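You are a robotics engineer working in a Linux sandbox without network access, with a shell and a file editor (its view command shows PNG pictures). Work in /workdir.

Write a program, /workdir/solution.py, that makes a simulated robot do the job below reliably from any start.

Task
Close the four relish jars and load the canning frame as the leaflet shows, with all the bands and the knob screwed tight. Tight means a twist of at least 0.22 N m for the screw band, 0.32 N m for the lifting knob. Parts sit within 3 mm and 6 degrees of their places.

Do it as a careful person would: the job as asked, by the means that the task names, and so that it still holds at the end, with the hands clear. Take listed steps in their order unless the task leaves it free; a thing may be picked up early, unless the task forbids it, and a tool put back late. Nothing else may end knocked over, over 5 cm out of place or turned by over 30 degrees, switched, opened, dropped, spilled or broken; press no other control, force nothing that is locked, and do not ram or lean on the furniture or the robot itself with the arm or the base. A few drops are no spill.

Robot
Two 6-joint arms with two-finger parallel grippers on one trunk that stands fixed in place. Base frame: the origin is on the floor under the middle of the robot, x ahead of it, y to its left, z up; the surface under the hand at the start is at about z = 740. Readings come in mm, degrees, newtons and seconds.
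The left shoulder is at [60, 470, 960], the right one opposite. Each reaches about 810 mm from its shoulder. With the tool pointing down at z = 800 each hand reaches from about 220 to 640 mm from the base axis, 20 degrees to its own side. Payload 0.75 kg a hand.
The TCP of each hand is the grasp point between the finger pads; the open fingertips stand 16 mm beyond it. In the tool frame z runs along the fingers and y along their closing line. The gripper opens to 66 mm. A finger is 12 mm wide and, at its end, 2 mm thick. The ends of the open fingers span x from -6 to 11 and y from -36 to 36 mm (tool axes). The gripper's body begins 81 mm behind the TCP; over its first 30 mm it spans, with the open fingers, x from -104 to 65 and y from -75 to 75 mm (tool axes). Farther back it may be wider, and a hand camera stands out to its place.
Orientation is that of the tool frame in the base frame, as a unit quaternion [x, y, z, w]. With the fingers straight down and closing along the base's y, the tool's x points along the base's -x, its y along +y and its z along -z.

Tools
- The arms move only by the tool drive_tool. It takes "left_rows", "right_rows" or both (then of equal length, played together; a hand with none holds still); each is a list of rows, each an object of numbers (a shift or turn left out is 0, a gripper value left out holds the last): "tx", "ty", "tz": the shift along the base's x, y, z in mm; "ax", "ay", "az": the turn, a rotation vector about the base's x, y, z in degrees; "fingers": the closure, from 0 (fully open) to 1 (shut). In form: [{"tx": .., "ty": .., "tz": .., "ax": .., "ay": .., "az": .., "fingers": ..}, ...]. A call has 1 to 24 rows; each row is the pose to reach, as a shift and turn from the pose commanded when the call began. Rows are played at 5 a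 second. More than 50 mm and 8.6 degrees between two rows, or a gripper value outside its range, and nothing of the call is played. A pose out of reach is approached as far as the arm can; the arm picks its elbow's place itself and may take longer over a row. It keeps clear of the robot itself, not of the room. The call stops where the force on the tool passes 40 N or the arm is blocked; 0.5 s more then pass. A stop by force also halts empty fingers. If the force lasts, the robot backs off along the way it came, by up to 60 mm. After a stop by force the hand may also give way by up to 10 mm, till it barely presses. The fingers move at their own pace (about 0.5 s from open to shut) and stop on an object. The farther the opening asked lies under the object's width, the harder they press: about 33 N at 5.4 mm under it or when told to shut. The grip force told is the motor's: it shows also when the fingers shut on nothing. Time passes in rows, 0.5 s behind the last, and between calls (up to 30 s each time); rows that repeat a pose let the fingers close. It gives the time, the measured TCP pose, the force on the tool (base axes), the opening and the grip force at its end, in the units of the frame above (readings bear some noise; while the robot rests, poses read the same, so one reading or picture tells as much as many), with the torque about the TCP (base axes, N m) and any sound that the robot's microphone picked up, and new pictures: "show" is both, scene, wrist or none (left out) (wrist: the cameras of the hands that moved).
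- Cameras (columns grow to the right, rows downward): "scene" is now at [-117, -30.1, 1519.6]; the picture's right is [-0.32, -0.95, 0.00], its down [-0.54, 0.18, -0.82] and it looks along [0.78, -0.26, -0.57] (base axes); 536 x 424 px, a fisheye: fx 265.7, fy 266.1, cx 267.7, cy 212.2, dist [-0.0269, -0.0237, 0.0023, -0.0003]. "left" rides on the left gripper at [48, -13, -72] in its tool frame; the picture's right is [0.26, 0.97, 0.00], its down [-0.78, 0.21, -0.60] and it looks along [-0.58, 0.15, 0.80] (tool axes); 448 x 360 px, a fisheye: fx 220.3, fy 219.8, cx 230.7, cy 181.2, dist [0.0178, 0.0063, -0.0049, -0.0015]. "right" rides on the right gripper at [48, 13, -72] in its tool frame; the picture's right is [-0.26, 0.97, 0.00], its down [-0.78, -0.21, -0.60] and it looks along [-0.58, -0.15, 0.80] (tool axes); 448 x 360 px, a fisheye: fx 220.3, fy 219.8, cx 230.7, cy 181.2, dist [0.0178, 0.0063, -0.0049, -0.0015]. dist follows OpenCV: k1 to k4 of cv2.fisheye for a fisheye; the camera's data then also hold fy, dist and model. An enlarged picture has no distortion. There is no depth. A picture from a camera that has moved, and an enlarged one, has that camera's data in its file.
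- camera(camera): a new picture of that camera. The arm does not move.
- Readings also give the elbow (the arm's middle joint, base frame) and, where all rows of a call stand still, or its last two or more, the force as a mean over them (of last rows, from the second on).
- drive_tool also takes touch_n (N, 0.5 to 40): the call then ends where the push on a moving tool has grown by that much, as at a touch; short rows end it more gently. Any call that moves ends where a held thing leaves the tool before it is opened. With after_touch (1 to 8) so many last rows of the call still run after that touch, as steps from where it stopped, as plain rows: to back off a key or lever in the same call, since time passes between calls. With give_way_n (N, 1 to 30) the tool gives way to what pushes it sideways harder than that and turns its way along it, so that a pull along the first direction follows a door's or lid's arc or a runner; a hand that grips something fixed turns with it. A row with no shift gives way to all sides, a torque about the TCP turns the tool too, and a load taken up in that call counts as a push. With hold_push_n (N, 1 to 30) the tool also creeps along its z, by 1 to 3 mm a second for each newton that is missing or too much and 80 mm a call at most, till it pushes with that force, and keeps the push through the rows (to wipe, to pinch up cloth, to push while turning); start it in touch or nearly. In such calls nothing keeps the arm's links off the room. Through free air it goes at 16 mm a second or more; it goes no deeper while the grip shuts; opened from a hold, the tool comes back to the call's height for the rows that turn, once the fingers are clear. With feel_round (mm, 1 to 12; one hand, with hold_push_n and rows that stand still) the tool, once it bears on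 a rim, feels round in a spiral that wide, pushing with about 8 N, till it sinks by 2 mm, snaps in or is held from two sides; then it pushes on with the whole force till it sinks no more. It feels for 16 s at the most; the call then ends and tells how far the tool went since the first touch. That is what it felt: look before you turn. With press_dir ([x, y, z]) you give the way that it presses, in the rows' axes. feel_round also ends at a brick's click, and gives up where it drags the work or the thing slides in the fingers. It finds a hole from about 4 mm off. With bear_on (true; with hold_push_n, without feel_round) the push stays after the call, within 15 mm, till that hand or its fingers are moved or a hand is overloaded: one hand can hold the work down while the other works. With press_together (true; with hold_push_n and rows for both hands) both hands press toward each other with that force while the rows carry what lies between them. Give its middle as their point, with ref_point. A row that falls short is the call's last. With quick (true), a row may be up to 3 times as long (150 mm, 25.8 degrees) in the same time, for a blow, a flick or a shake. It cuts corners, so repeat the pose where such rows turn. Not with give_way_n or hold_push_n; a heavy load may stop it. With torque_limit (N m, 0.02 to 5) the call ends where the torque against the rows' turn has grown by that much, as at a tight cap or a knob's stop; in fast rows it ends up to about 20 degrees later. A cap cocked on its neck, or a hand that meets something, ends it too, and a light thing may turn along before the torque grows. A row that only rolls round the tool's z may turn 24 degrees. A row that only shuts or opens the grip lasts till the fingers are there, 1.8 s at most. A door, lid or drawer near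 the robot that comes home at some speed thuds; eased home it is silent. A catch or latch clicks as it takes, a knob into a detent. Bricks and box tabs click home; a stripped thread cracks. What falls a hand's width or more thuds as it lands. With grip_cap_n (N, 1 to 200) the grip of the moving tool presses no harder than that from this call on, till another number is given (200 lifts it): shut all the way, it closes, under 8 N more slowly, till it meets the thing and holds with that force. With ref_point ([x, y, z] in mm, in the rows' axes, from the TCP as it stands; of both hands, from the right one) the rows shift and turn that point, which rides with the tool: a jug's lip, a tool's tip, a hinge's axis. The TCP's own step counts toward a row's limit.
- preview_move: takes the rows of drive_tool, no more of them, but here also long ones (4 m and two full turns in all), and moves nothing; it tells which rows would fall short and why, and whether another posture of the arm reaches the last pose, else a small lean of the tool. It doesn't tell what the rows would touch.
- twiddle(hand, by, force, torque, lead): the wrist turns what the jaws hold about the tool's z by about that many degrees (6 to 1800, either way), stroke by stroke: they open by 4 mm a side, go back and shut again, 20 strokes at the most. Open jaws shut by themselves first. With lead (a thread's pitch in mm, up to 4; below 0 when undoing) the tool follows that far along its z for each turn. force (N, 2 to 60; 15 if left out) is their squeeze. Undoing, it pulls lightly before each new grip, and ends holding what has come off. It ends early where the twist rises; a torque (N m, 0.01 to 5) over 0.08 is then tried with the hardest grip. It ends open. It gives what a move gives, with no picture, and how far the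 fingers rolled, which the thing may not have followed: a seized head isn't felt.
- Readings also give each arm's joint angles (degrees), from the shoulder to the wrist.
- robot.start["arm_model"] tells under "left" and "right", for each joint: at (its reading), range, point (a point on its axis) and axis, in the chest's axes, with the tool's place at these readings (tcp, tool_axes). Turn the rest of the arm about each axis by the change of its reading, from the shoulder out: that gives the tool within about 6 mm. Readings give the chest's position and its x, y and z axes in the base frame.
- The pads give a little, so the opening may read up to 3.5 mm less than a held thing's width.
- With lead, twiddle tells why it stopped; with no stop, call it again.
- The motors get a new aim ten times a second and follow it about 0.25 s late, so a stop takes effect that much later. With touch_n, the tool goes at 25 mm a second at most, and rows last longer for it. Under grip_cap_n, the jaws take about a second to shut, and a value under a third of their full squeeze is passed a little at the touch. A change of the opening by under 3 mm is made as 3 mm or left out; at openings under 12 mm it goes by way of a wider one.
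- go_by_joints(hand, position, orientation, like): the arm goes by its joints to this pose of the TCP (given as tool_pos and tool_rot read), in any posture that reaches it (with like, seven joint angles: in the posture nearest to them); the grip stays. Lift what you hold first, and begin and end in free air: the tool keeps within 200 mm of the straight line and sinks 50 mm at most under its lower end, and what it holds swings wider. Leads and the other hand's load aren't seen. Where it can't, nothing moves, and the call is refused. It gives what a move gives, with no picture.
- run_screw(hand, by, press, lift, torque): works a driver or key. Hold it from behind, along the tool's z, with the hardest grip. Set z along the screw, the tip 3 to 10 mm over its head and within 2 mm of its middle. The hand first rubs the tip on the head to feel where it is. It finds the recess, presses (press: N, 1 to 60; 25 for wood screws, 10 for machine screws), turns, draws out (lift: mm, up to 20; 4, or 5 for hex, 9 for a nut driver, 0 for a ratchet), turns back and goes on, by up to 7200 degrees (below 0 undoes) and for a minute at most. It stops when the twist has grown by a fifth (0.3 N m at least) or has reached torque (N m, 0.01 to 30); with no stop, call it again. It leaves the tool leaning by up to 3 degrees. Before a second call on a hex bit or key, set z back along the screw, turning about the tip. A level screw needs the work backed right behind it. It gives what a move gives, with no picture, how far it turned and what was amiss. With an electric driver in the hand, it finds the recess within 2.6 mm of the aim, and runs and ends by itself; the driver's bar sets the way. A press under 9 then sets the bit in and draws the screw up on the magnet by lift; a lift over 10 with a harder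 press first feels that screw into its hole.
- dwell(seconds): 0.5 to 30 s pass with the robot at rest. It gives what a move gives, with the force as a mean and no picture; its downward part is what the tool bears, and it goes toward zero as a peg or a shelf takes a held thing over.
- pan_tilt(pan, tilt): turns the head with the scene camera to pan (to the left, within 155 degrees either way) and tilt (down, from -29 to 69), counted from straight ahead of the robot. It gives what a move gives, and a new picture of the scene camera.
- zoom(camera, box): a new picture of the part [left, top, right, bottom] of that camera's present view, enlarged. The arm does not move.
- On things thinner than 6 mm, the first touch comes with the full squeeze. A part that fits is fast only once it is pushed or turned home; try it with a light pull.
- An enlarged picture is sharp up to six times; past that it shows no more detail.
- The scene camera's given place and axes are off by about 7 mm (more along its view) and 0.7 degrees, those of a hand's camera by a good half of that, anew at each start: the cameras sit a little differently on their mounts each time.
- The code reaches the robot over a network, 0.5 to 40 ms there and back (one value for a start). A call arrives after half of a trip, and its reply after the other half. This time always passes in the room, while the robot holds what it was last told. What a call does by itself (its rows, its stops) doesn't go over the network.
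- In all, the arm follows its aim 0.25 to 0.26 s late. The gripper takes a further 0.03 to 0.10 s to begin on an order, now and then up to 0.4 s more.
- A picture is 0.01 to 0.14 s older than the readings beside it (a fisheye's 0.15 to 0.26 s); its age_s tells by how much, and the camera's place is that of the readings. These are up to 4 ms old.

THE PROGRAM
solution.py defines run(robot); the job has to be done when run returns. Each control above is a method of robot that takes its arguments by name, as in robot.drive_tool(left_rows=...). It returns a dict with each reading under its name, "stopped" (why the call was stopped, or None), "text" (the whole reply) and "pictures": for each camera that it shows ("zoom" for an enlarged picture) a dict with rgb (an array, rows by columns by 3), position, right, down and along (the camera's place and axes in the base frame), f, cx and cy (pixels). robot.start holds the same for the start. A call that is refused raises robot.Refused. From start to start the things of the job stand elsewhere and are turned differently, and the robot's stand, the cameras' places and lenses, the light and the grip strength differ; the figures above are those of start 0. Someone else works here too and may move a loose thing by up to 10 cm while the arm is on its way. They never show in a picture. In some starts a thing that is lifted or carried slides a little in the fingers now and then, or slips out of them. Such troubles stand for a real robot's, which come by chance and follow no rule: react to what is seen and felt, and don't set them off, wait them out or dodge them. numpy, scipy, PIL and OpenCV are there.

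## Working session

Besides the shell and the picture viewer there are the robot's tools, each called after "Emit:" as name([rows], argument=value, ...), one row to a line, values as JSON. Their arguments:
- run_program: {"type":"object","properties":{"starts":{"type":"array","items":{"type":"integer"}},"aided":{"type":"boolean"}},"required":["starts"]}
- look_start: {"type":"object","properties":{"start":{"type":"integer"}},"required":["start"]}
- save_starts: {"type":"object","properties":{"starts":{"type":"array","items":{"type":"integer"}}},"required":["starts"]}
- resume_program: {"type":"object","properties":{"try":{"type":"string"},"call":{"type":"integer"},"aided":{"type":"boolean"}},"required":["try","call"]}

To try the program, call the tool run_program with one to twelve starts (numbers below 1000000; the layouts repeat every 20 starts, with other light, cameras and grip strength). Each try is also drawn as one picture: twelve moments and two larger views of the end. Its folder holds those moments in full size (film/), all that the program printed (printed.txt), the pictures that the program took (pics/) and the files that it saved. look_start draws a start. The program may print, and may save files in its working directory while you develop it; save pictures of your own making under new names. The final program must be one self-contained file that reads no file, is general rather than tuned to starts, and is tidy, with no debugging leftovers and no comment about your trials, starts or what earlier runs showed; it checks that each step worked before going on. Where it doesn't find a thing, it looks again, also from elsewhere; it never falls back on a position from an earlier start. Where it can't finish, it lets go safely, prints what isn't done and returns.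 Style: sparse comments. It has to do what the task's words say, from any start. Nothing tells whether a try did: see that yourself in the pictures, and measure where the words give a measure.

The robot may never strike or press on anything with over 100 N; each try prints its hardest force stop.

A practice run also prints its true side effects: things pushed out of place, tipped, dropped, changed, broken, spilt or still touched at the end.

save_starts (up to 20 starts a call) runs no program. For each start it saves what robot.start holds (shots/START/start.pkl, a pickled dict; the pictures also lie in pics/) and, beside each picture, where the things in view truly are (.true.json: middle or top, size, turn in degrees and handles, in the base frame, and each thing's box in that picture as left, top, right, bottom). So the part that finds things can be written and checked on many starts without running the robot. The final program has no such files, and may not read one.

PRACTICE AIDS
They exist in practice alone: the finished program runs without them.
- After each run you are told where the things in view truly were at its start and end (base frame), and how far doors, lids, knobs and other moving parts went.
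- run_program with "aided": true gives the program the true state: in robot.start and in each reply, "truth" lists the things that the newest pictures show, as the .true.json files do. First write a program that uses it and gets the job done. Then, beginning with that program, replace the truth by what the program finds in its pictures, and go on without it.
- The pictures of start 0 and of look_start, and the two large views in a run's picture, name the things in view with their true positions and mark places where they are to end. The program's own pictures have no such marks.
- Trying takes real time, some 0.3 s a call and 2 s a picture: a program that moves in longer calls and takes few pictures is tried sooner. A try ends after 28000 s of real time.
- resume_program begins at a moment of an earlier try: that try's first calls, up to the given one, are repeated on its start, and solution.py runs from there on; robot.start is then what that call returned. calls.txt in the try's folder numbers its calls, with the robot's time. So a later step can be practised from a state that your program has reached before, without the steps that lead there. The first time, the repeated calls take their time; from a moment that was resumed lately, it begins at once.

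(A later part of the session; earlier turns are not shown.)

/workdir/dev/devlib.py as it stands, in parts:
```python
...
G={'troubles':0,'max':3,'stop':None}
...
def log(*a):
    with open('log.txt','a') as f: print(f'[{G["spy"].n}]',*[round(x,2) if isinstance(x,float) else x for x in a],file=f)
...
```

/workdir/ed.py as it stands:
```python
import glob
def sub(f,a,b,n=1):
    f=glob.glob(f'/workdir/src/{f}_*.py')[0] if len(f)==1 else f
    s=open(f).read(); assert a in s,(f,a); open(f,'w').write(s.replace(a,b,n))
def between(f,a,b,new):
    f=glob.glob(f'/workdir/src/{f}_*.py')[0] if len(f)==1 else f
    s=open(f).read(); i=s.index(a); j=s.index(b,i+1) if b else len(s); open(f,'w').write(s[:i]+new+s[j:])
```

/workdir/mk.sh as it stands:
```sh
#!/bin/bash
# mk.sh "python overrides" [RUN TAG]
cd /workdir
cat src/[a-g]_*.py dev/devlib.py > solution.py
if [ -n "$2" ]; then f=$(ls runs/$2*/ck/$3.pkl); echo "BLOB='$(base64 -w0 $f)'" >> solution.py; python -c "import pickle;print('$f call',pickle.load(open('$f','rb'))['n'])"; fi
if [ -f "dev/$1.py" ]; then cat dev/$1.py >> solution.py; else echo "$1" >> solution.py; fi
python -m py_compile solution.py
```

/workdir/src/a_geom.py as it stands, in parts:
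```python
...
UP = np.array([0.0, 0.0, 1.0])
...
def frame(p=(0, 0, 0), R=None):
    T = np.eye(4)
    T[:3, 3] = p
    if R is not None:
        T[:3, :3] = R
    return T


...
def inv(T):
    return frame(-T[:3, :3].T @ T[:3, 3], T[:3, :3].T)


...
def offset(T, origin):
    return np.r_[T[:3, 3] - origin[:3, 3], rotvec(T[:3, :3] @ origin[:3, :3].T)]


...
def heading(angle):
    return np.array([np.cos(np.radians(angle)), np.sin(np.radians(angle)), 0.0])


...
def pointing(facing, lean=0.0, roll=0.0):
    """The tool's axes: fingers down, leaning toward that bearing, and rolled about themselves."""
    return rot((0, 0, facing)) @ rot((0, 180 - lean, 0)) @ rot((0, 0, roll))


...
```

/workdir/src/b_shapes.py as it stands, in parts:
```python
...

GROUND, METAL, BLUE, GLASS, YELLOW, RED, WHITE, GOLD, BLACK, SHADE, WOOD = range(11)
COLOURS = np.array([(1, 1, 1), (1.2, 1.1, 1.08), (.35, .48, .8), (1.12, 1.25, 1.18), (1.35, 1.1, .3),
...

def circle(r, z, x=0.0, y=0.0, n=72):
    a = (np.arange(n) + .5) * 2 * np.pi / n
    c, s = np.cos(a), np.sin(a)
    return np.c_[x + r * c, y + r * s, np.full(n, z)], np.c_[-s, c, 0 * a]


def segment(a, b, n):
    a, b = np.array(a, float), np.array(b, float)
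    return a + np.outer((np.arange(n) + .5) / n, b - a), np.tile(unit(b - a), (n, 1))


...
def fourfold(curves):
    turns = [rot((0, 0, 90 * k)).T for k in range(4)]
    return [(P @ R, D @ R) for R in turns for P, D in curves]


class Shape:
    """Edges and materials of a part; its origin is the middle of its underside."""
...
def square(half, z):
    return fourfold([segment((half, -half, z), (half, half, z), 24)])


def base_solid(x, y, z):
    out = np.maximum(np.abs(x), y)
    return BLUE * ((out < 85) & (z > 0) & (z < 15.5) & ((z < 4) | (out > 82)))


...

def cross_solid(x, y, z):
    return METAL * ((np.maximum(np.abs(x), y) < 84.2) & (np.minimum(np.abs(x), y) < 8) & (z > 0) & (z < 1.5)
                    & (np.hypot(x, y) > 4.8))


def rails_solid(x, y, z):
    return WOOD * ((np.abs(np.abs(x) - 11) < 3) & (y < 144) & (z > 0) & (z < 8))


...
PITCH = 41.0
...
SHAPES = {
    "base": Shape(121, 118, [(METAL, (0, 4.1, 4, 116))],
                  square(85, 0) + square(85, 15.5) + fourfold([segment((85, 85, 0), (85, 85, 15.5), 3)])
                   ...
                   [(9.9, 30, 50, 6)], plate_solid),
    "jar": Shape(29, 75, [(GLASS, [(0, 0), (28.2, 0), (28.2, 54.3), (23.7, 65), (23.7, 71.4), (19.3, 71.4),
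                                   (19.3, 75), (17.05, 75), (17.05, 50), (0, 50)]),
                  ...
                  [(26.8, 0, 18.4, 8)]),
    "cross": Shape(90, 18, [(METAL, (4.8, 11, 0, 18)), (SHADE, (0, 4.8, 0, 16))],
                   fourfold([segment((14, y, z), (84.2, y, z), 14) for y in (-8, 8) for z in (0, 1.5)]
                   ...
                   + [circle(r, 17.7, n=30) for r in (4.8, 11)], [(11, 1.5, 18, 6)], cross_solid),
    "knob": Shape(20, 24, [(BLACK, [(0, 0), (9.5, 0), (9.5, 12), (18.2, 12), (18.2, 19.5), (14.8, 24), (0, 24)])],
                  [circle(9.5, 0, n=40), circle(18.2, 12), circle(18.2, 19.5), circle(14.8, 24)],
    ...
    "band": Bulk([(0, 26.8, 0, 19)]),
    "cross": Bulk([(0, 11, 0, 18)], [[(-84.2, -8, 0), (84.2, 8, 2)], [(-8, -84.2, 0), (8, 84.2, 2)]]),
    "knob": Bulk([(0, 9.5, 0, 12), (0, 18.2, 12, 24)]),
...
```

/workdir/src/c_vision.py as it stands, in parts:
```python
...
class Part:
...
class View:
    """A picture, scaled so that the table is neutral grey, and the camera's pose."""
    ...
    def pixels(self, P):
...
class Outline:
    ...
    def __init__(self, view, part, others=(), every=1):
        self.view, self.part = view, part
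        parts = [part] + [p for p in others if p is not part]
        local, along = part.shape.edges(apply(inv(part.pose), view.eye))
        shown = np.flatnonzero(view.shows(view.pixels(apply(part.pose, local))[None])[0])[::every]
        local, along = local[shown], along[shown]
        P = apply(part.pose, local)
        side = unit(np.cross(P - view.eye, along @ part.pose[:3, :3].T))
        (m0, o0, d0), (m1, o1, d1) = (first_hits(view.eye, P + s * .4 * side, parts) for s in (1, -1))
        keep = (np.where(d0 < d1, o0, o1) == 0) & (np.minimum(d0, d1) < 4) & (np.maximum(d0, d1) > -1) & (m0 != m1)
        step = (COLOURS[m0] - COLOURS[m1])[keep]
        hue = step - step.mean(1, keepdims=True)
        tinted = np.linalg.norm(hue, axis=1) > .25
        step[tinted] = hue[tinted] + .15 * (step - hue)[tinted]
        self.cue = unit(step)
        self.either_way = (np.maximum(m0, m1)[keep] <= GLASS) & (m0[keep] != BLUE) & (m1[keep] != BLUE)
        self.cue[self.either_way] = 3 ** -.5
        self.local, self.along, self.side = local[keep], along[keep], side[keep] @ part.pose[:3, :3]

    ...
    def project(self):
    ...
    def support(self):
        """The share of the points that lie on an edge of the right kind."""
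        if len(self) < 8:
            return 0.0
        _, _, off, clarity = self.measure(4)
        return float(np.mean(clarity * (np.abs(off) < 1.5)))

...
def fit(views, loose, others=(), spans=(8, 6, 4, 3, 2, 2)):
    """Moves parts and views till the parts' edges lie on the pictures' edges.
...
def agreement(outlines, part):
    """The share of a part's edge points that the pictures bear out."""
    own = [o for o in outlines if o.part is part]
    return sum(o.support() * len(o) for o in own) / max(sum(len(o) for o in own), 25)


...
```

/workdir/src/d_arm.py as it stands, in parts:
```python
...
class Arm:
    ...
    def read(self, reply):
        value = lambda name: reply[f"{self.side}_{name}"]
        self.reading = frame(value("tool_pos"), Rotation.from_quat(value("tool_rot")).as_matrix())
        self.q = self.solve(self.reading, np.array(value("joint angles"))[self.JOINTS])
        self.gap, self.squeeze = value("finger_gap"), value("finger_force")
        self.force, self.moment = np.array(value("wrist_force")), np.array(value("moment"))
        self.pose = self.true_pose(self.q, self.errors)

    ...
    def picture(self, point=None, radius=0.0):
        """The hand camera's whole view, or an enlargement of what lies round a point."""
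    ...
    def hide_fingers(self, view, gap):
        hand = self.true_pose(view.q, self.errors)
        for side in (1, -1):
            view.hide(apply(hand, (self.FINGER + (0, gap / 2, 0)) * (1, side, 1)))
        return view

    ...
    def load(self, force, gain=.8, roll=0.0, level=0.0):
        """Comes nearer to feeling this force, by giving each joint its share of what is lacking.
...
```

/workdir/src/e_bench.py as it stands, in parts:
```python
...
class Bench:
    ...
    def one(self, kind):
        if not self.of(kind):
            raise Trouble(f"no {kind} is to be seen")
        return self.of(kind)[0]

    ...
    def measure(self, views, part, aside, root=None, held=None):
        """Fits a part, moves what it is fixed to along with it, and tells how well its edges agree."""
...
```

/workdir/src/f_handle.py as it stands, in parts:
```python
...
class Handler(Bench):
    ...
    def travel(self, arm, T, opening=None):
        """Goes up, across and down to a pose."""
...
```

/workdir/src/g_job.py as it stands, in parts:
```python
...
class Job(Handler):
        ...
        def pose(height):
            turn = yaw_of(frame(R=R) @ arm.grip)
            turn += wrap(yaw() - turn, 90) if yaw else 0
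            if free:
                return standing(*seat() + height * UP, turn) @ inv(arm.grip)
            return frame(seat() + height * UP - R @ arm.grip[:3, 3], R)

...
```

View /workdir/tmp/a.png

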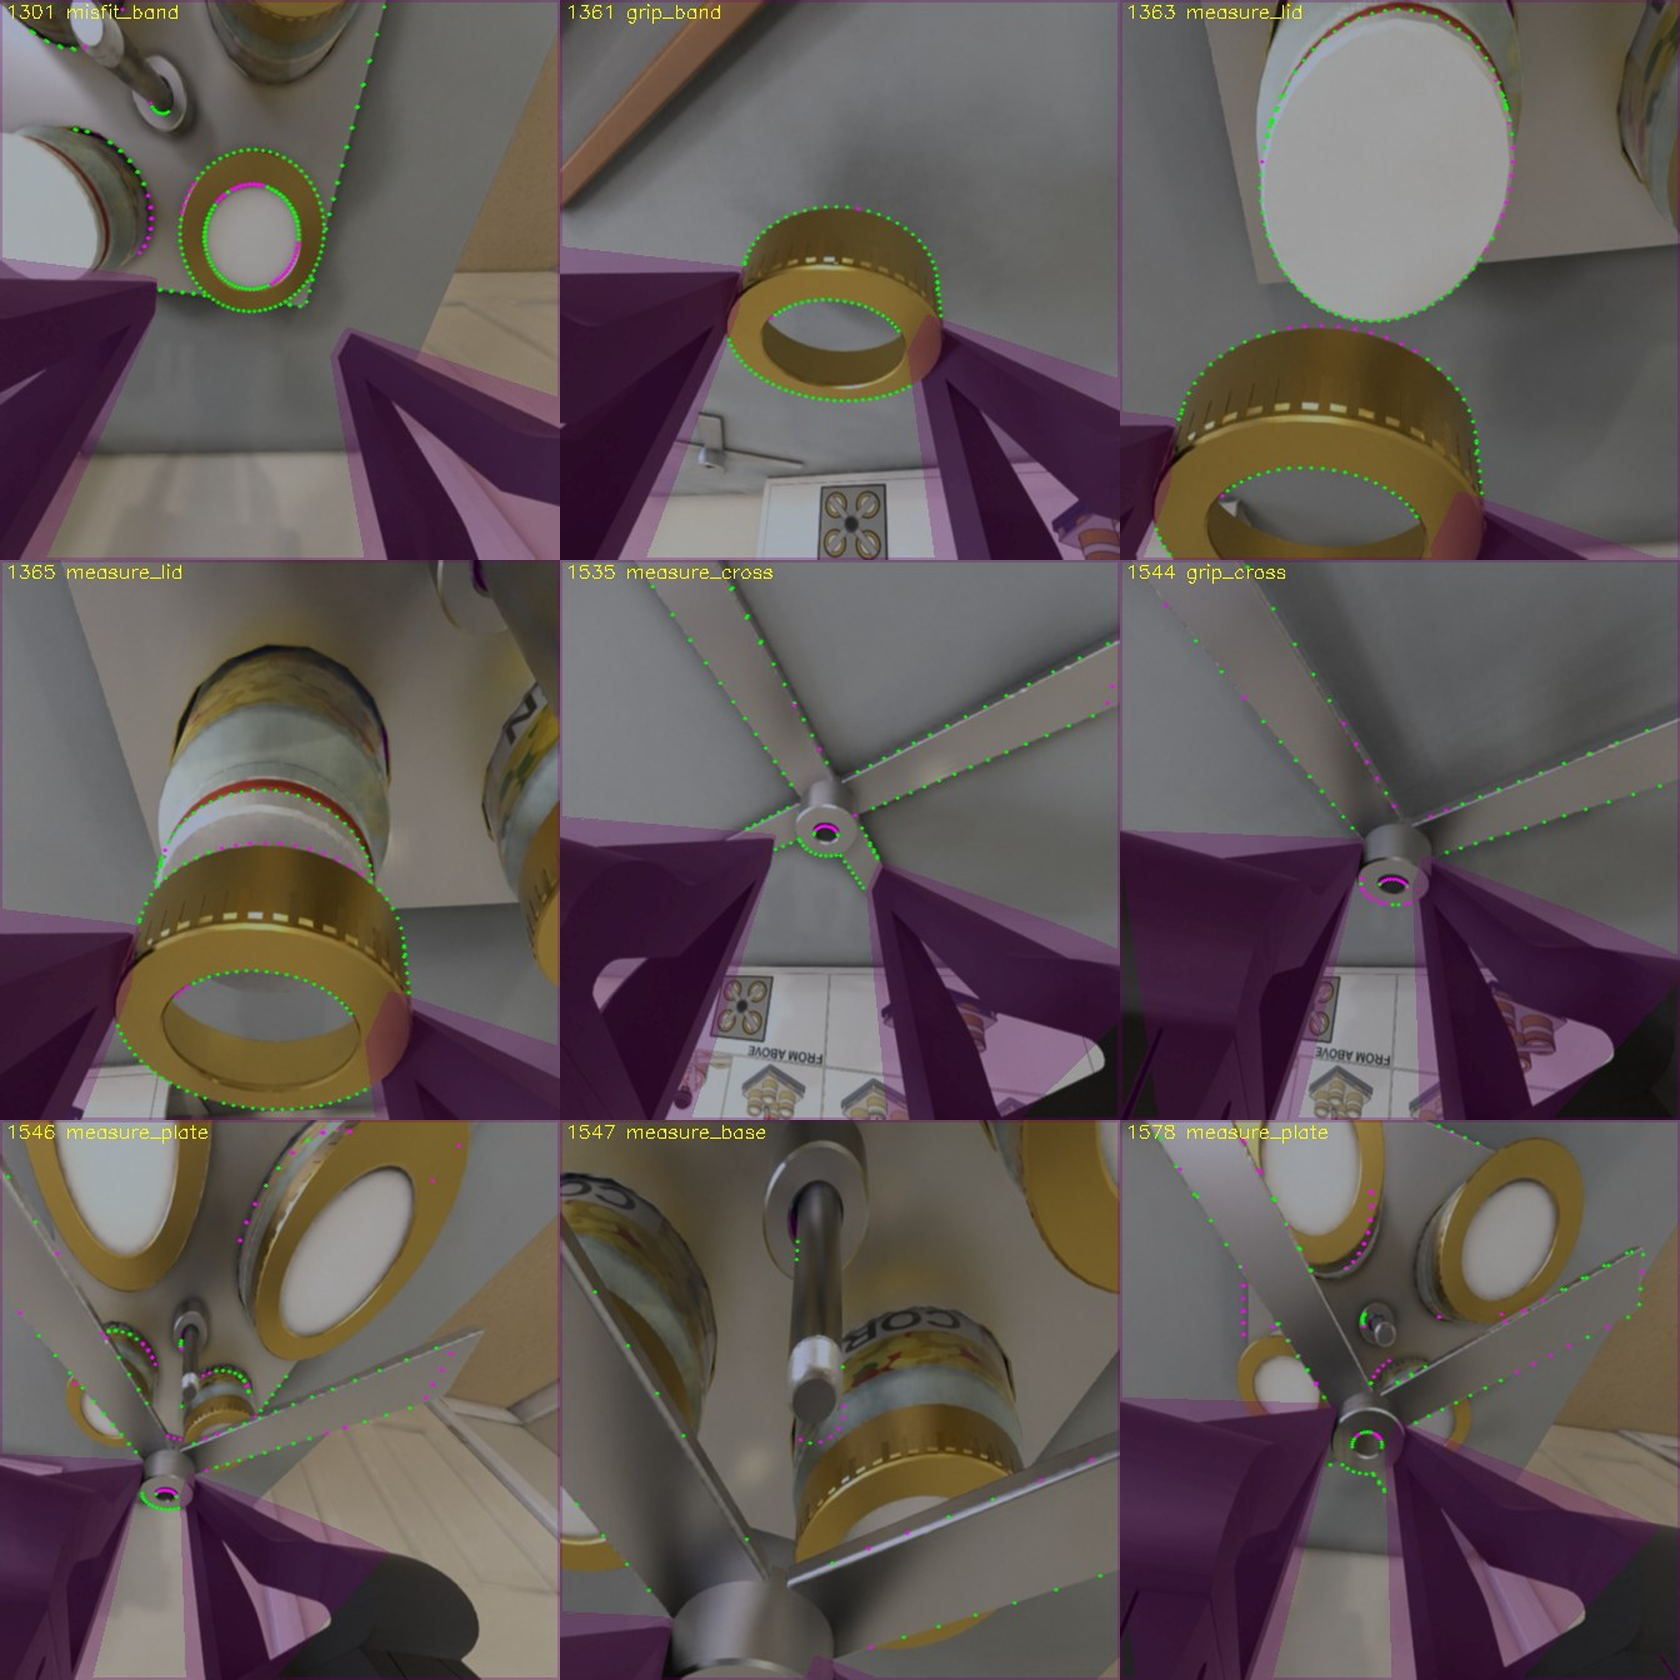

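```bash
cd /workdir
cat >> dev/devlib.py <<'E'
def dump(view,name):
    job=G['job']; os.makedirs('views',exist_ok=True)
    pickle.dump(dict(view={**{k:v for k,v in view.__dict__.items() if k!='owner'},'rgb':view.rgb.astype(np.float16)},parts=[(p.kind,p.pose,p.level,job.parts.index(p.on) if p.on else None) for p in job.parts],truth=G['spy'].truth,hand=getattr(view.owner,'pose',None)),open(f'views/{G["spy"].n:04d}_{name}.pkl','wb'))
E
cat > dev/x1.py <<'E'
def go(job):
    arm=job.left; base=job.one('base'); top=base.at+112*UP
    for f,lean,h in ((-14,0,25),(70,0,25),(-14,35,20),(-100,0,25)):
        job.travel(arm,frame(top+h*UP-12*heading(f)*-1,pointing(f,lean)),66)
        dump(arm.hide_fingers(arm.picture(top,20),66),'post'); dump(arm.hide_fingers(arm.picture(top-30*UP,70),66),'frame')
    arm=job.right
    for kind in ('cross','knob'):
        p=job.one(kind)
        for f,lean,h in ((0,35,40),(30,20,40),(50,45,25)):
            try: job.travel(arm,frame(p.at+h*UP,pointing(f,lean)),66)
            except Trouble as t: log(t); continue
            dump(arm.hide_fingers(arm.picture(p.at+10*UP,25),66),kind); dump(arm.hide_fingers(arm.picture(p.at+10*UP,100),66),kind+'wide')
E
./mk.sh x1 054_start2 band4
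```

```text
runs/054_start2/ck/band4.pkl call 1500
```

Emit:
resume_program(try="054_start2", call=1500, aided=true)

```text
start 2: the program ran to its end; ended at 1816 s after 33 calls; force stops 0; side effects: none; picture: runs/055_start2/film.png
truly, at the start (base frame, mm): canning frame base middle [556.0, -20.0, 799.0], turned -95.0 degrees; jar spacer plate middle [578.0, 177.0, 765.0], turned -83.0 degrees; corn relish jar middle [726.0, 340.0, 778.0], turned 140.0 degrees; sealing ring middle [430.0, 224.0, 742.0], turned -100.0 degrees; jar lid middle [406.0, -493.0, 746.0], turned -99.0 degrees; corn relish jar middle [494.0, 443.0, 778.0], turned 149.0 degrees; sealing ring middle [425.0, 87.0, 750.0], turned -90.0 degrees; jar lid middle [526.0, -505.0, 746.0], turned 17.0 degrees; corn relish jar middle [603.0, 322.0, 778.0], turned -8.0 degrees; sealing ring middle [425.0, 9.0, 750.0], turned -90.0 degrees; jar lid middle [439.0, -377.0, 746.0], turned 67.0 degrees; corn relish jar middle [417.0, 334.0, 778.0], turned -170.0 degrees; sealing ring middle [423.0, -65.0, 750.0], turned -84.0 degrees; jar lid middle [490.0, -254.0, 746.0], turned 4.0 degrees; hold-down cross middle [630.0, -230.0, 749.0], turned -90.0 degrees; screw band middle [403.0, -171.0, 749.0], turned -19.0 degrees
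truly, at the end (base frame, mm): canning frame base middle [517.0, 337.0, 799.0], turned -97.0 degrees; jar spacer plate middle [517.0, 336.0, 771.0], turned 173.0 degrees; corn relish jar middle [553.0, 290.0, 784.0], turned -70.0 degrees; jar lid middle [563.0, 371.0, 822.0], turned 83.0 degrees; corn relish jar middle [563.0, 371.0, 784.0], turned -60.0 degrees; jar lid middle [553.0, 290.0, 822.0], turned -121.0 degrees; corn relish jar middle [471.0, 302.0, 784.0], turned 174.0 degrees; sealing ring middle [563.0, 371.0, 820.0], turned 47.0 degrees; jar lid middle [471.0, 302.0, 822.0], turned -114.0 degrees; corn relish jar middle [482.0, 382.0, 784.0], turned -10.0 degrees; sealing ring middle [553.0, 290.0, 820.0], turned -64.0 degrees; jar lid middle [483.0, 382.0, 822.0], turned -142.0 degrees; hold-down cross middle [630.0, -230.0, 749.0], turned -90.0 degrees; screw band middle [482.0, 382.0, 821.0], turned 97.0 degrees; screw band middle [471.0, 302.0, 821.0], turned 35.0 degrees; screw band middle [563.0, 371.0, 821.0], turned 24.0 degrees
last None real 45
```

```bash
cd /workdir && cat > dev/vw.py <<'E'
import glob,pickle,sys
for f in sorted(glob.glob('/workdir/src/[a-g]_*.py')): exec(open(f).read())
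np.set_printoptions(precision=2,suppress=True,linewidth=200)
def note(*a): pass
def loadview(f):
    d=pickle.load(open(f,'rb')); v=View.__new__(View); v.__dict__.update(d['view']); v.rgb=v.rgb.astype(np.float32)
    P=[Part(k,T) for k,T,_,_ in d['parts']]
    for p,(_,_,l,o) in zip(P,d['parts']): p.level=l; p.on=None if o is None else P[o]
    v.name=f.split('/')[-1][:-4]; v.hand=d['hand']; return v,P
def show(v,O=(),gain=130,S=560,extra=()):
    im=np.clip(v.rgb*gain,0,255).astype(np.uint8)[...,::-1].copy(); s=S/im.shape[0]; im=cv2.resize(im,(S,S),interpolation=cv2.INTER_CUBIC)
    for o in O:
        if not len(o) or o.view is not v: continue
        P,uv,n,g=o.project(); _,_,off,cl=o.measure(4)
        for p,f,c in zip((uv+.5)*s-.5,off,cl): cv2.circle(im,(int(p[0]*16),int(p[1]*16)),14,(0,255,0) if abs(f)<1.5 and c>.3 else (255,0,255),-1,cv2.LINE_AA,4)
    for P in extra:
        for p in (v.pixels(P)+.5)*s-.5: cv2.circle(im,(int(p[0]*16),int(p[1]*16)),10,(0,0,255),-1,cv2.LINE_AA,4)
    cv2.putText(im,v.name,(4,14),0,.5,(0,255,255),1); return im
def mont(ims,c):
    while len(ims)%c: ims.append(0*ims[0])
    cv2.imwrite('/workdir/tmp/a.png',np.vstack([np.hstack(ims[k:k+c]) for k in range(0,len(ims),c)]))
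E
cat > tmp/t.py <<'E'
exec(open('/workdir/dev/vw.py').read())
fs=[f for f in sorted(glob.glob('/workdir/runs/055*/views/*')) if f[:-4].split('_')[-1] in('post','cross','knob')]
mont([show(loadview(f)[0],S=400) for f in fs],5)
E
python tmp/t.py; cat runs/055*/log.txt | head -5
```

```text
[1533] CHECKPOINT end clock 1816.3 real 45
[1533] JUDGE jars/base 1.3 1.7 0.8 1.0 | jars/plate 0.4 0.8 1.7 0.8 | plate 1.0 z771.0 t0 y0 | ring 0.0/z820.0/t0 0.0/z820.0/t0 | lid 0.0/z822.0/t0 0.0/z822.0/t0 0.0/z822.0/t0 1.0/z822.0/t0 | band 0.0/z821.0/t0/a84 0.0/z821.0/t0/a-139 0.0/z821.0/t0/a107
```

View /workdir/tmp/a.png

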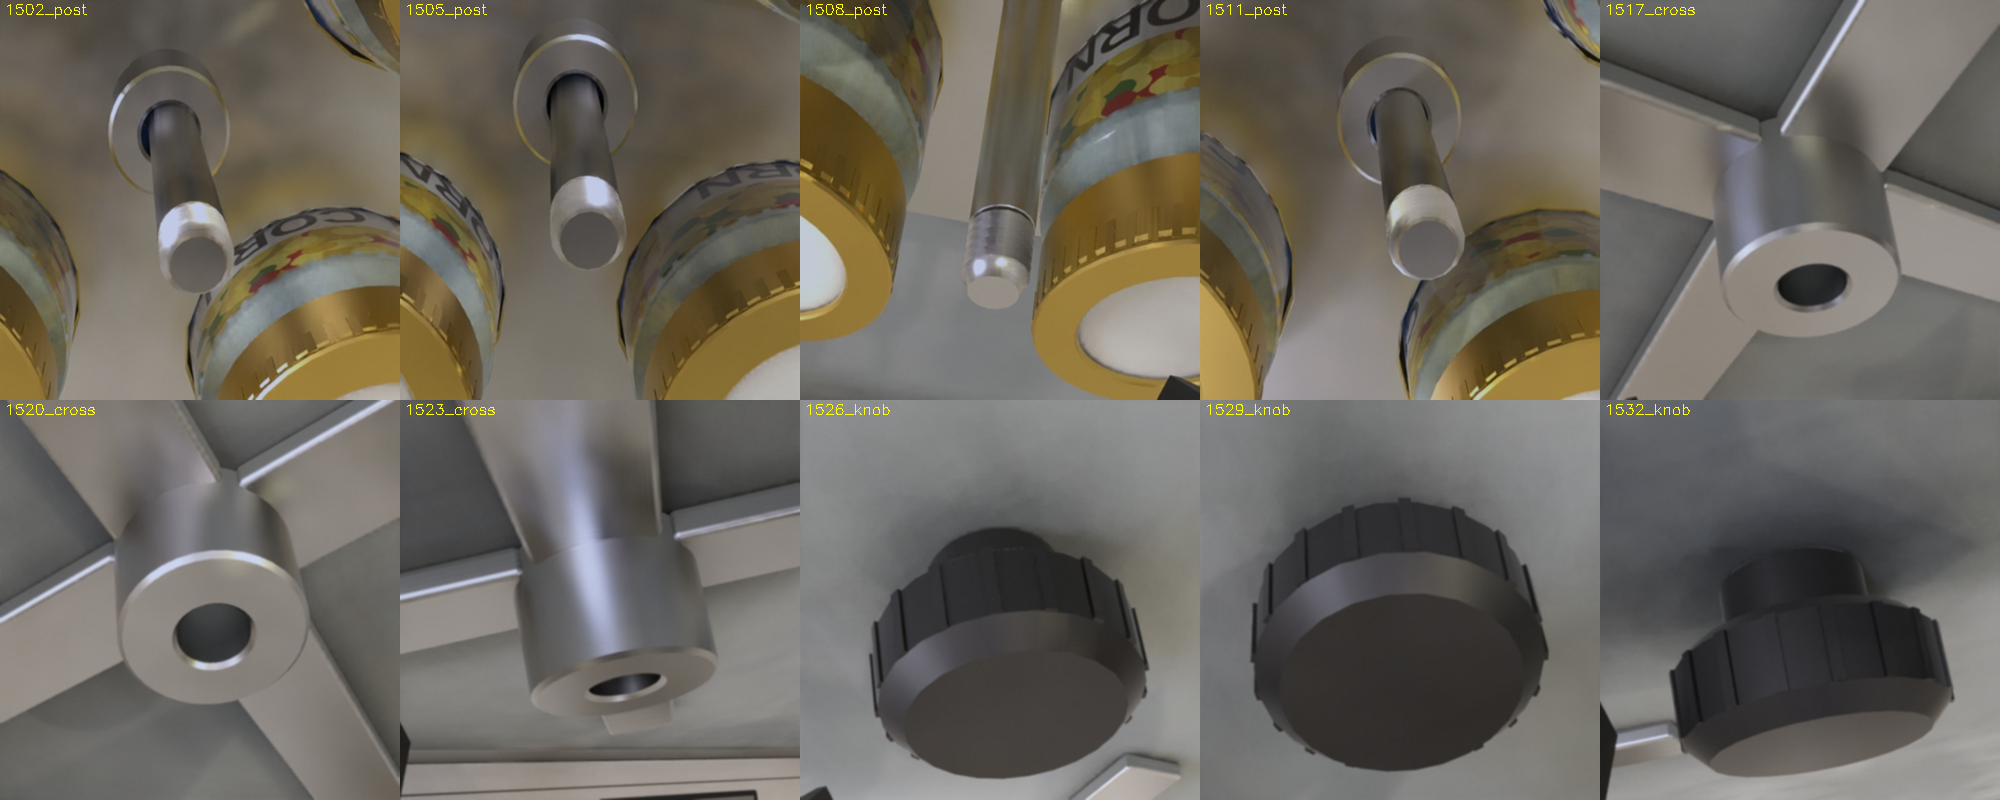

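```bash
cd /workdir && cat > tmp/t.py <<'E'
exec(open('/workdir/dev/vw.py').read())
R='/workdir/runs/055_start2/views/'
def cross_shape(t=1.5,r=11,h=18,b=4.8,w=8,L=84.2):
    solid=lambda x,y,z: METAL*((np.maximum(np.abs(x),y)<L)&(np.minimum(np.abs(x),y)<w)&(z>0)&(z<t)&(np.hypot(x,y)>b))
    return Shape(90,18,[(METAL,(b,r,0,h)),(SHADE,(0,b,0,h-.6))],fourfold([segment((14,y,z),(L,y,z),14) for y in(-w,w) for z in(0,t)]+[segment((L,-w,z),(L,w,z),4) for z in(0,t)])+[circle(r,h-.5,n=40),circle(b,h-.6,n=30)],[(r,t,h-.5,6)],solid)
V=[loadview(f) for f in sorted(glob.glob(R+'*cross*'))]
for kw in (dict(),dict(t=3),dict(t=2.5),dict(t=3,b=4.5),dict(t=3,b=4.5,w=7.8),dict(t=3,b=4.5,h=17.5),dict(t=3,b=4.3,r=10.8)):
    res=[];ims=[]
    for k in (0,2,4):
        (v1,P),(v2,_)=V[k],V[k+1]; c0=[p for p in P if p.kind=='cross'][0]; c=Part('cross',c0.pose,cross_shape(**kw))
        O,_=fit([v1,v2],{c:(c.pose,(5,5,2,.3,.3,3))},spans=(12,10,8,6,4,3,3,2,2))
        res.append(f"{offset(c.pose,c0.pose)[:3]} "+' '.join(f'{o.support():.2f}' for o in O)); ims+= [show(v1,O,S=500)]
    print(kw,*res)
    if kw==dict(t=3,b=4.5): keep=ims
ims=keep
for f in sorted(glob.glob(R+'*post*'))[:3]:
    v,P=loadview(f); n=int(f.split('/')[-1][:4]); w,_=loadview(glob.glob(R+f'{n+1}*')[0])
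    S=[p for p in P if p.kind in('plate','band')]; w0=w.pose
    O,_=fit([w],{**{p:(p.pose,(.6,.6,.05,.05,.05,.3)) for p in S},w:(w.pose,(3,3,2,.1,.1,1))},P); v.pose=w.pose@inv(w0)@v.pose
    print(offset(w.pose,w0))
    b=[p for p in P if p.kind=='plate'][0].at*(1,1,0)+(0,0,740)
    ims.append(show(v,S=500,extra=[b+circle(r,z,n=24)[0] for r,z in((2.9,118),(4,116),(4,106),(9.9,56))]))
mont(ims,3)
E
python tmp/t.py
```

```text
{} [ 7.91 -2.4  -3.06] 0.41 0.73 [-3.01 -0.35  1.31] 0.43 0.80 [-4.67 -3.28  3.54] 0.32 0.53
{'t': 3} [ 1.04 -0.99  1.53] 0.60 0.64 [-0.54  0.53 -3.27] 0.61 0.74 [-0.36  1.3   2.11] 0.38 0.59
{'t': 2.5} [ 4.89 -1.85 -1.06] 0.42 0.66 [-0.43  0.67 -3.17] 0.57 0.78 [-1.15  0.47  2.44] 0.46 0.54
{'t': 3, 'b': 4.5} [ 0.24 -0.86  2.34] 0.77 0.64 [-0.38  0.7  -3.19] 0.46 0.78 [-0.37  1.31  2.2 ] 0.38 0.56
{'t': 3, 'b': 4.5, 'w': 7.8} [ 0.59 -1.27  1.87] 0.46 0.68 [-1.96 -0.11 -1.21] 0.53 0.81 [-1.81 -0.03  2.77] 0.44 0.60
{'t': 3, 'b': 4.5, 'h': 17.5} [-0.19 -1.02  2.99] 0.78 0.49 [-0.46  0.86 -2.72] 0.46 0.79 [-1.73  0.27  3.18] 0.59 0.52
{'t': 3, 'b': 4.3, 'r': 10.8} [ 0.01 -0.77  2.63] 0.68 0.65 [-0.21  0.88 -3.21] 0.42 0.75 [-0.58  1.1   2.35] 0.41 0.56
[-0.18 -1.36 -1.11  0.02 -0.02  0.69]
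[ 0.08 -0.48 -0.94 -0.   -0.01  0.7 ]
[-1.63 -2.64 -0.22 -0.04  0.    0.52]
```

View /workdir/tmp/a.png

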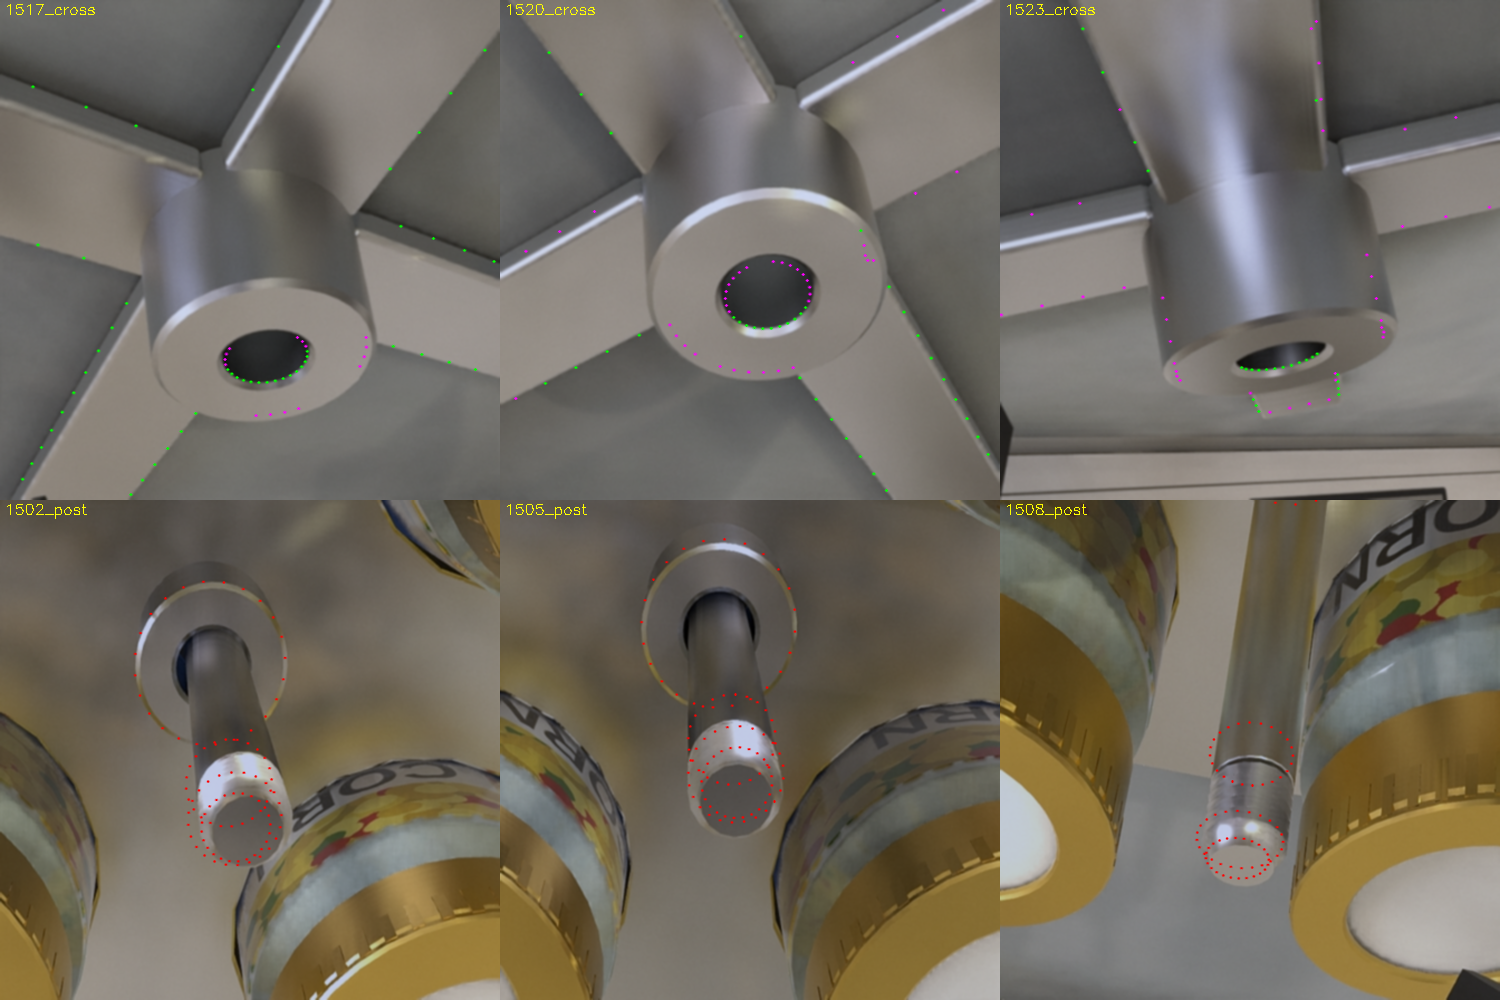

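```bash
cd /workdir && python - <<'E'
from ed import *
between('b','GROUND, METAL','def circle','''GROUND, METAL, FLANK, GLASS, BLUE, YELLOW, RED, WHITE, GOLD, BLACK, SHADE, WOOD = range(12)
COLOURS = np.array([(1, 1, 1), (1.2, 1.1, 1.08), (.9, .85, .85), (1.12, 1.25, 1.18), (.35, .48, .8), (1.35, 1.1, .3),
                    (1.35, .45, .35), (1.9, 1.8, 1.7), (1.15, .88, .35), (.33, .3, .3), (.5, .5, .48), (1.2, .85, .55)])


''')
between('b','def cross_solid','def rails_solid','''def cross_solid(x, y, z):
    inset = np.minimum(84.2 - np.maximum(np.abs(x), y), 8 - np.minimum(np.abs(x), y))
    return np.where(inset < 3 - z, FLANK, METAL) * ((inset > 0) & (z > 0) & (z < 3) & (np.hypot(x, y) > 5))


''')
between('b','    "base": Shape(','    "jar": Shape(','''    "base": Shape(121, 118, [(FLANK, [(0, 4), (4, 4), (4, 116), (3, 118), (0, 118)]),
                             (METAL, [(0, 115), (3, 118), (0, 118)])],
                  square(85, 0) + square(85, 15.5) + fourfold([segment((85, 85, 0), (85, 85, 15.5), 3)])
                  + [circle(3, 118, n=24)], [(4, 10, 115, 36)], base_solid),
    "plate": Shape(115, 50, hub(9.9, 30, 50), square(81, 28.5) + square(81, 30)
                   + [circle(r, 49.7, n=30) for r in (4.7, 9.8)]
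                   + fourfold([circle(28.8, z, PITCH, PITCH, 36) for z in (28.5, 30)]),
                   [(9.9, 30, 50, 6)], plate_solid),
''')
between('b','    "cross": Shape(','    "knob": Shape(','''    "cross": Shape(90, 18, hub(11, 0, 18),
                   fourfold([segment((14, y, z), (84.2, y, z), 14) for y in (-8, 8) for z in (0, 3)]
                            + [segment((84.2, -8, z), (84.2, 8, z), 4) for z in (0, 3)])
                   + [circle(r, 17.7, n=40) for r in (4.7, 10.9)], [(11, 4, 17, 6)], cross_solid),
''')
sub('b','def base_solid','''def hub(r, z0, z1):
    return [(FLANK, (4.7, r, z0, z1)), (METAL, [(4.7, z1), (r, z1), (7, z1 - 3)]),
            (SHADE, [(0, z0), (5.4, z0), (5.4, z1 - 1.2), (4.6, z1 - .5), (4.1, z1 - 1.2), (4.1, z0 + 1), (0, z0 + 1)])]


def base_solid''')
sub('b','[[(-84.2, -8, 0), (84.2, 8, 2)], [(-8, -84.2, 0), (8, 84.2, 2)]]','[[(-84.2, -8, 0), (84.2, 8, 3)], [(-8, -84.2, 0), (8, 84.2, 3)]]')
sub('c','''(np.maximum(m0, m1)[keep] <= GLASS) & (m0[keep] != BLUE) & (m1[keep] != BLUE)''','np.maximum(m0, m1)[keep] <= GLASS')
E
cat > tmp/t.py <<'E'
exec(open('/workdir/dev/vw.py').read())
R='/workdir/runs/055_start2/views/'
V=[loadview(f) for f in sorted(glob.glob(R+'*crosswide*'))]; ims=[]
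rng=np.random.default_rng(0)
for v,P in V:
    c0=[p for p in P if p.kind=='cross'][0]
    for sz in (.3,1.2,3):
        res=[]
        for k in range(4):
            c=Part('cross',frame(np.r_[rng.normal(0,1.2,2),0])@c0.pose)
            O,_=fit([v],{c:(c.pose,(3,3,sz,.3,.3,3))},spans=(10,8,6,4,3,3,2,2)); res.append(f"{offset(c.pose,c0.pose)[:3].round(1)} {agreement(O,c):.2f}")
        print(sz,*res)
    ims.append(show(v,O,S=600))
for f in sorted(glob.glob(R+'*frame*'))[:3]:
    w,P=loadview(f)
    S=[p for p in P if p.kind in('plate','band','base') and (p.on or p.kind=='base')]; w0=w.pose; B=[p.pose for p in S]
    O,_=fit([w],{**{p:(p.pose,(.7,.7,.05,.05,.05,.3) if p.kind!='base' else [.01]*6) for p in S},w:(w.pose,(3,3,2,.1,.1,1))},P,spans=(10,8,6,4,3,3,2,2))
    print(offset(w.pose,w0),[(p.kind,len([o for o in O if o.part is p]) and round(agreement(O,p),2),(p.at-b[:3,3])[:2].round(1).tolist()) for p,b in zip(S,B)])
    ims.append(show(w,O,S=600))
mont(ims,3)
E
python tmp/t.py
```

```text
0.3 [ 1.8 -1.9  0.1] 0.69 [ 1.8 -1.8  0.1] 0.69 [ 1.4 -1.8  0.2] 0.67 [ 1.8 -1.9  0.1] 0.67
1.2 [-0.6 -1.5  1.9] 0.75 [-0.6 -1.5  1.9] 0.74 [-0.8 -1.5  2.1] 0.76 [-0.7 -1.5  2. ] 0.75
3 [-1.4 -1.4  2.6] 0.77 [-1.3 -1.4  2.6] 0.77 [-1.4 -1.4  2.6] 0.78 [-1.4 -1.4  2.6] 0.77
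0.3 [-3.6 -0.7  0.1] 0.70 [-3.6 -0.7  0.1] 0.70 [-3.6 -0.7  0.1] 0.70 [-3.6 -0.7  0.1] 0.70
1.2 [-3.8 -0.8  0.4] 0.72 [-3.8 -0.8  0.4] 0.71 [-3.8 -0.8  0.4] 0.72 [-3.8 -0.7  0.4] 0.72
3 [-3.9 -0.8  0.5] 0.72 [-3.8 -0.8  0.4] 0.72 [-3.8 -0.8  0.5] 0.73 [-3.8 -0.8  0.4] 0.72
0.3 [2.  3.8 0.4] 0.59 [2.  3.6 0.4] 0.59 [1.9 3.7 0.4] 0.60 [1.8 3.7 0.4] 0.59
1.2 [0.1 1.6 1.6] 0.59 [-0.2  1.3  1.8] 0.57 [-0.1  1.4  1.7] 0.58 [0.1 1.6 1.6] 0.59
3 [-0.8  0.8  2.1] 0.58 [-0.2  1.3  1.8] 0.58 [-0.8  0.7  2.2] 0.58 [-0.5  1.1  2. ] 0.57
[-0.4  -0.73 -1.11  0.   -0.03  0.64] [('band', 0.85, [-1.1, 0.5]), ('band', 0.88, [-0.1, 1.7]), ('band', 1.0, [0.1, 0.6]), ('band', 0.87, [0.2, 0.1]), ('plate', 0.63, [-0.2, 0.1]), ('base', 0.63, [0.0, -0.0])]
[-0.96 -0.43 -0.91 -0.01 -0.04  0.67] [('band', 0.96, [-1.8, 0.0]), ('band', 0.86, [-1.0, 1.2]), ('band', 0.98, [-0.7, 0.1]), ('band', 0.85, [-0.4, -0.4]), ('plate', 0.62, [-0.8, -0.6]), ('base', 0.7, [0.0, -0.0])]
[-1.84 -1.86 -0.16 -0.08 -0.01  0.46] [('band', 0.81, [-1.0, 0.8]), ('band', 0.77, [-0.0, 1.5]), ('band', 1.0, [0.5, 0.6]), ('band', 1.0, [0.7, -0.3]), ('plate', 0.6, [-0.2, 0.2]), ('base', 0.6, [0.0, -0.0])]
```

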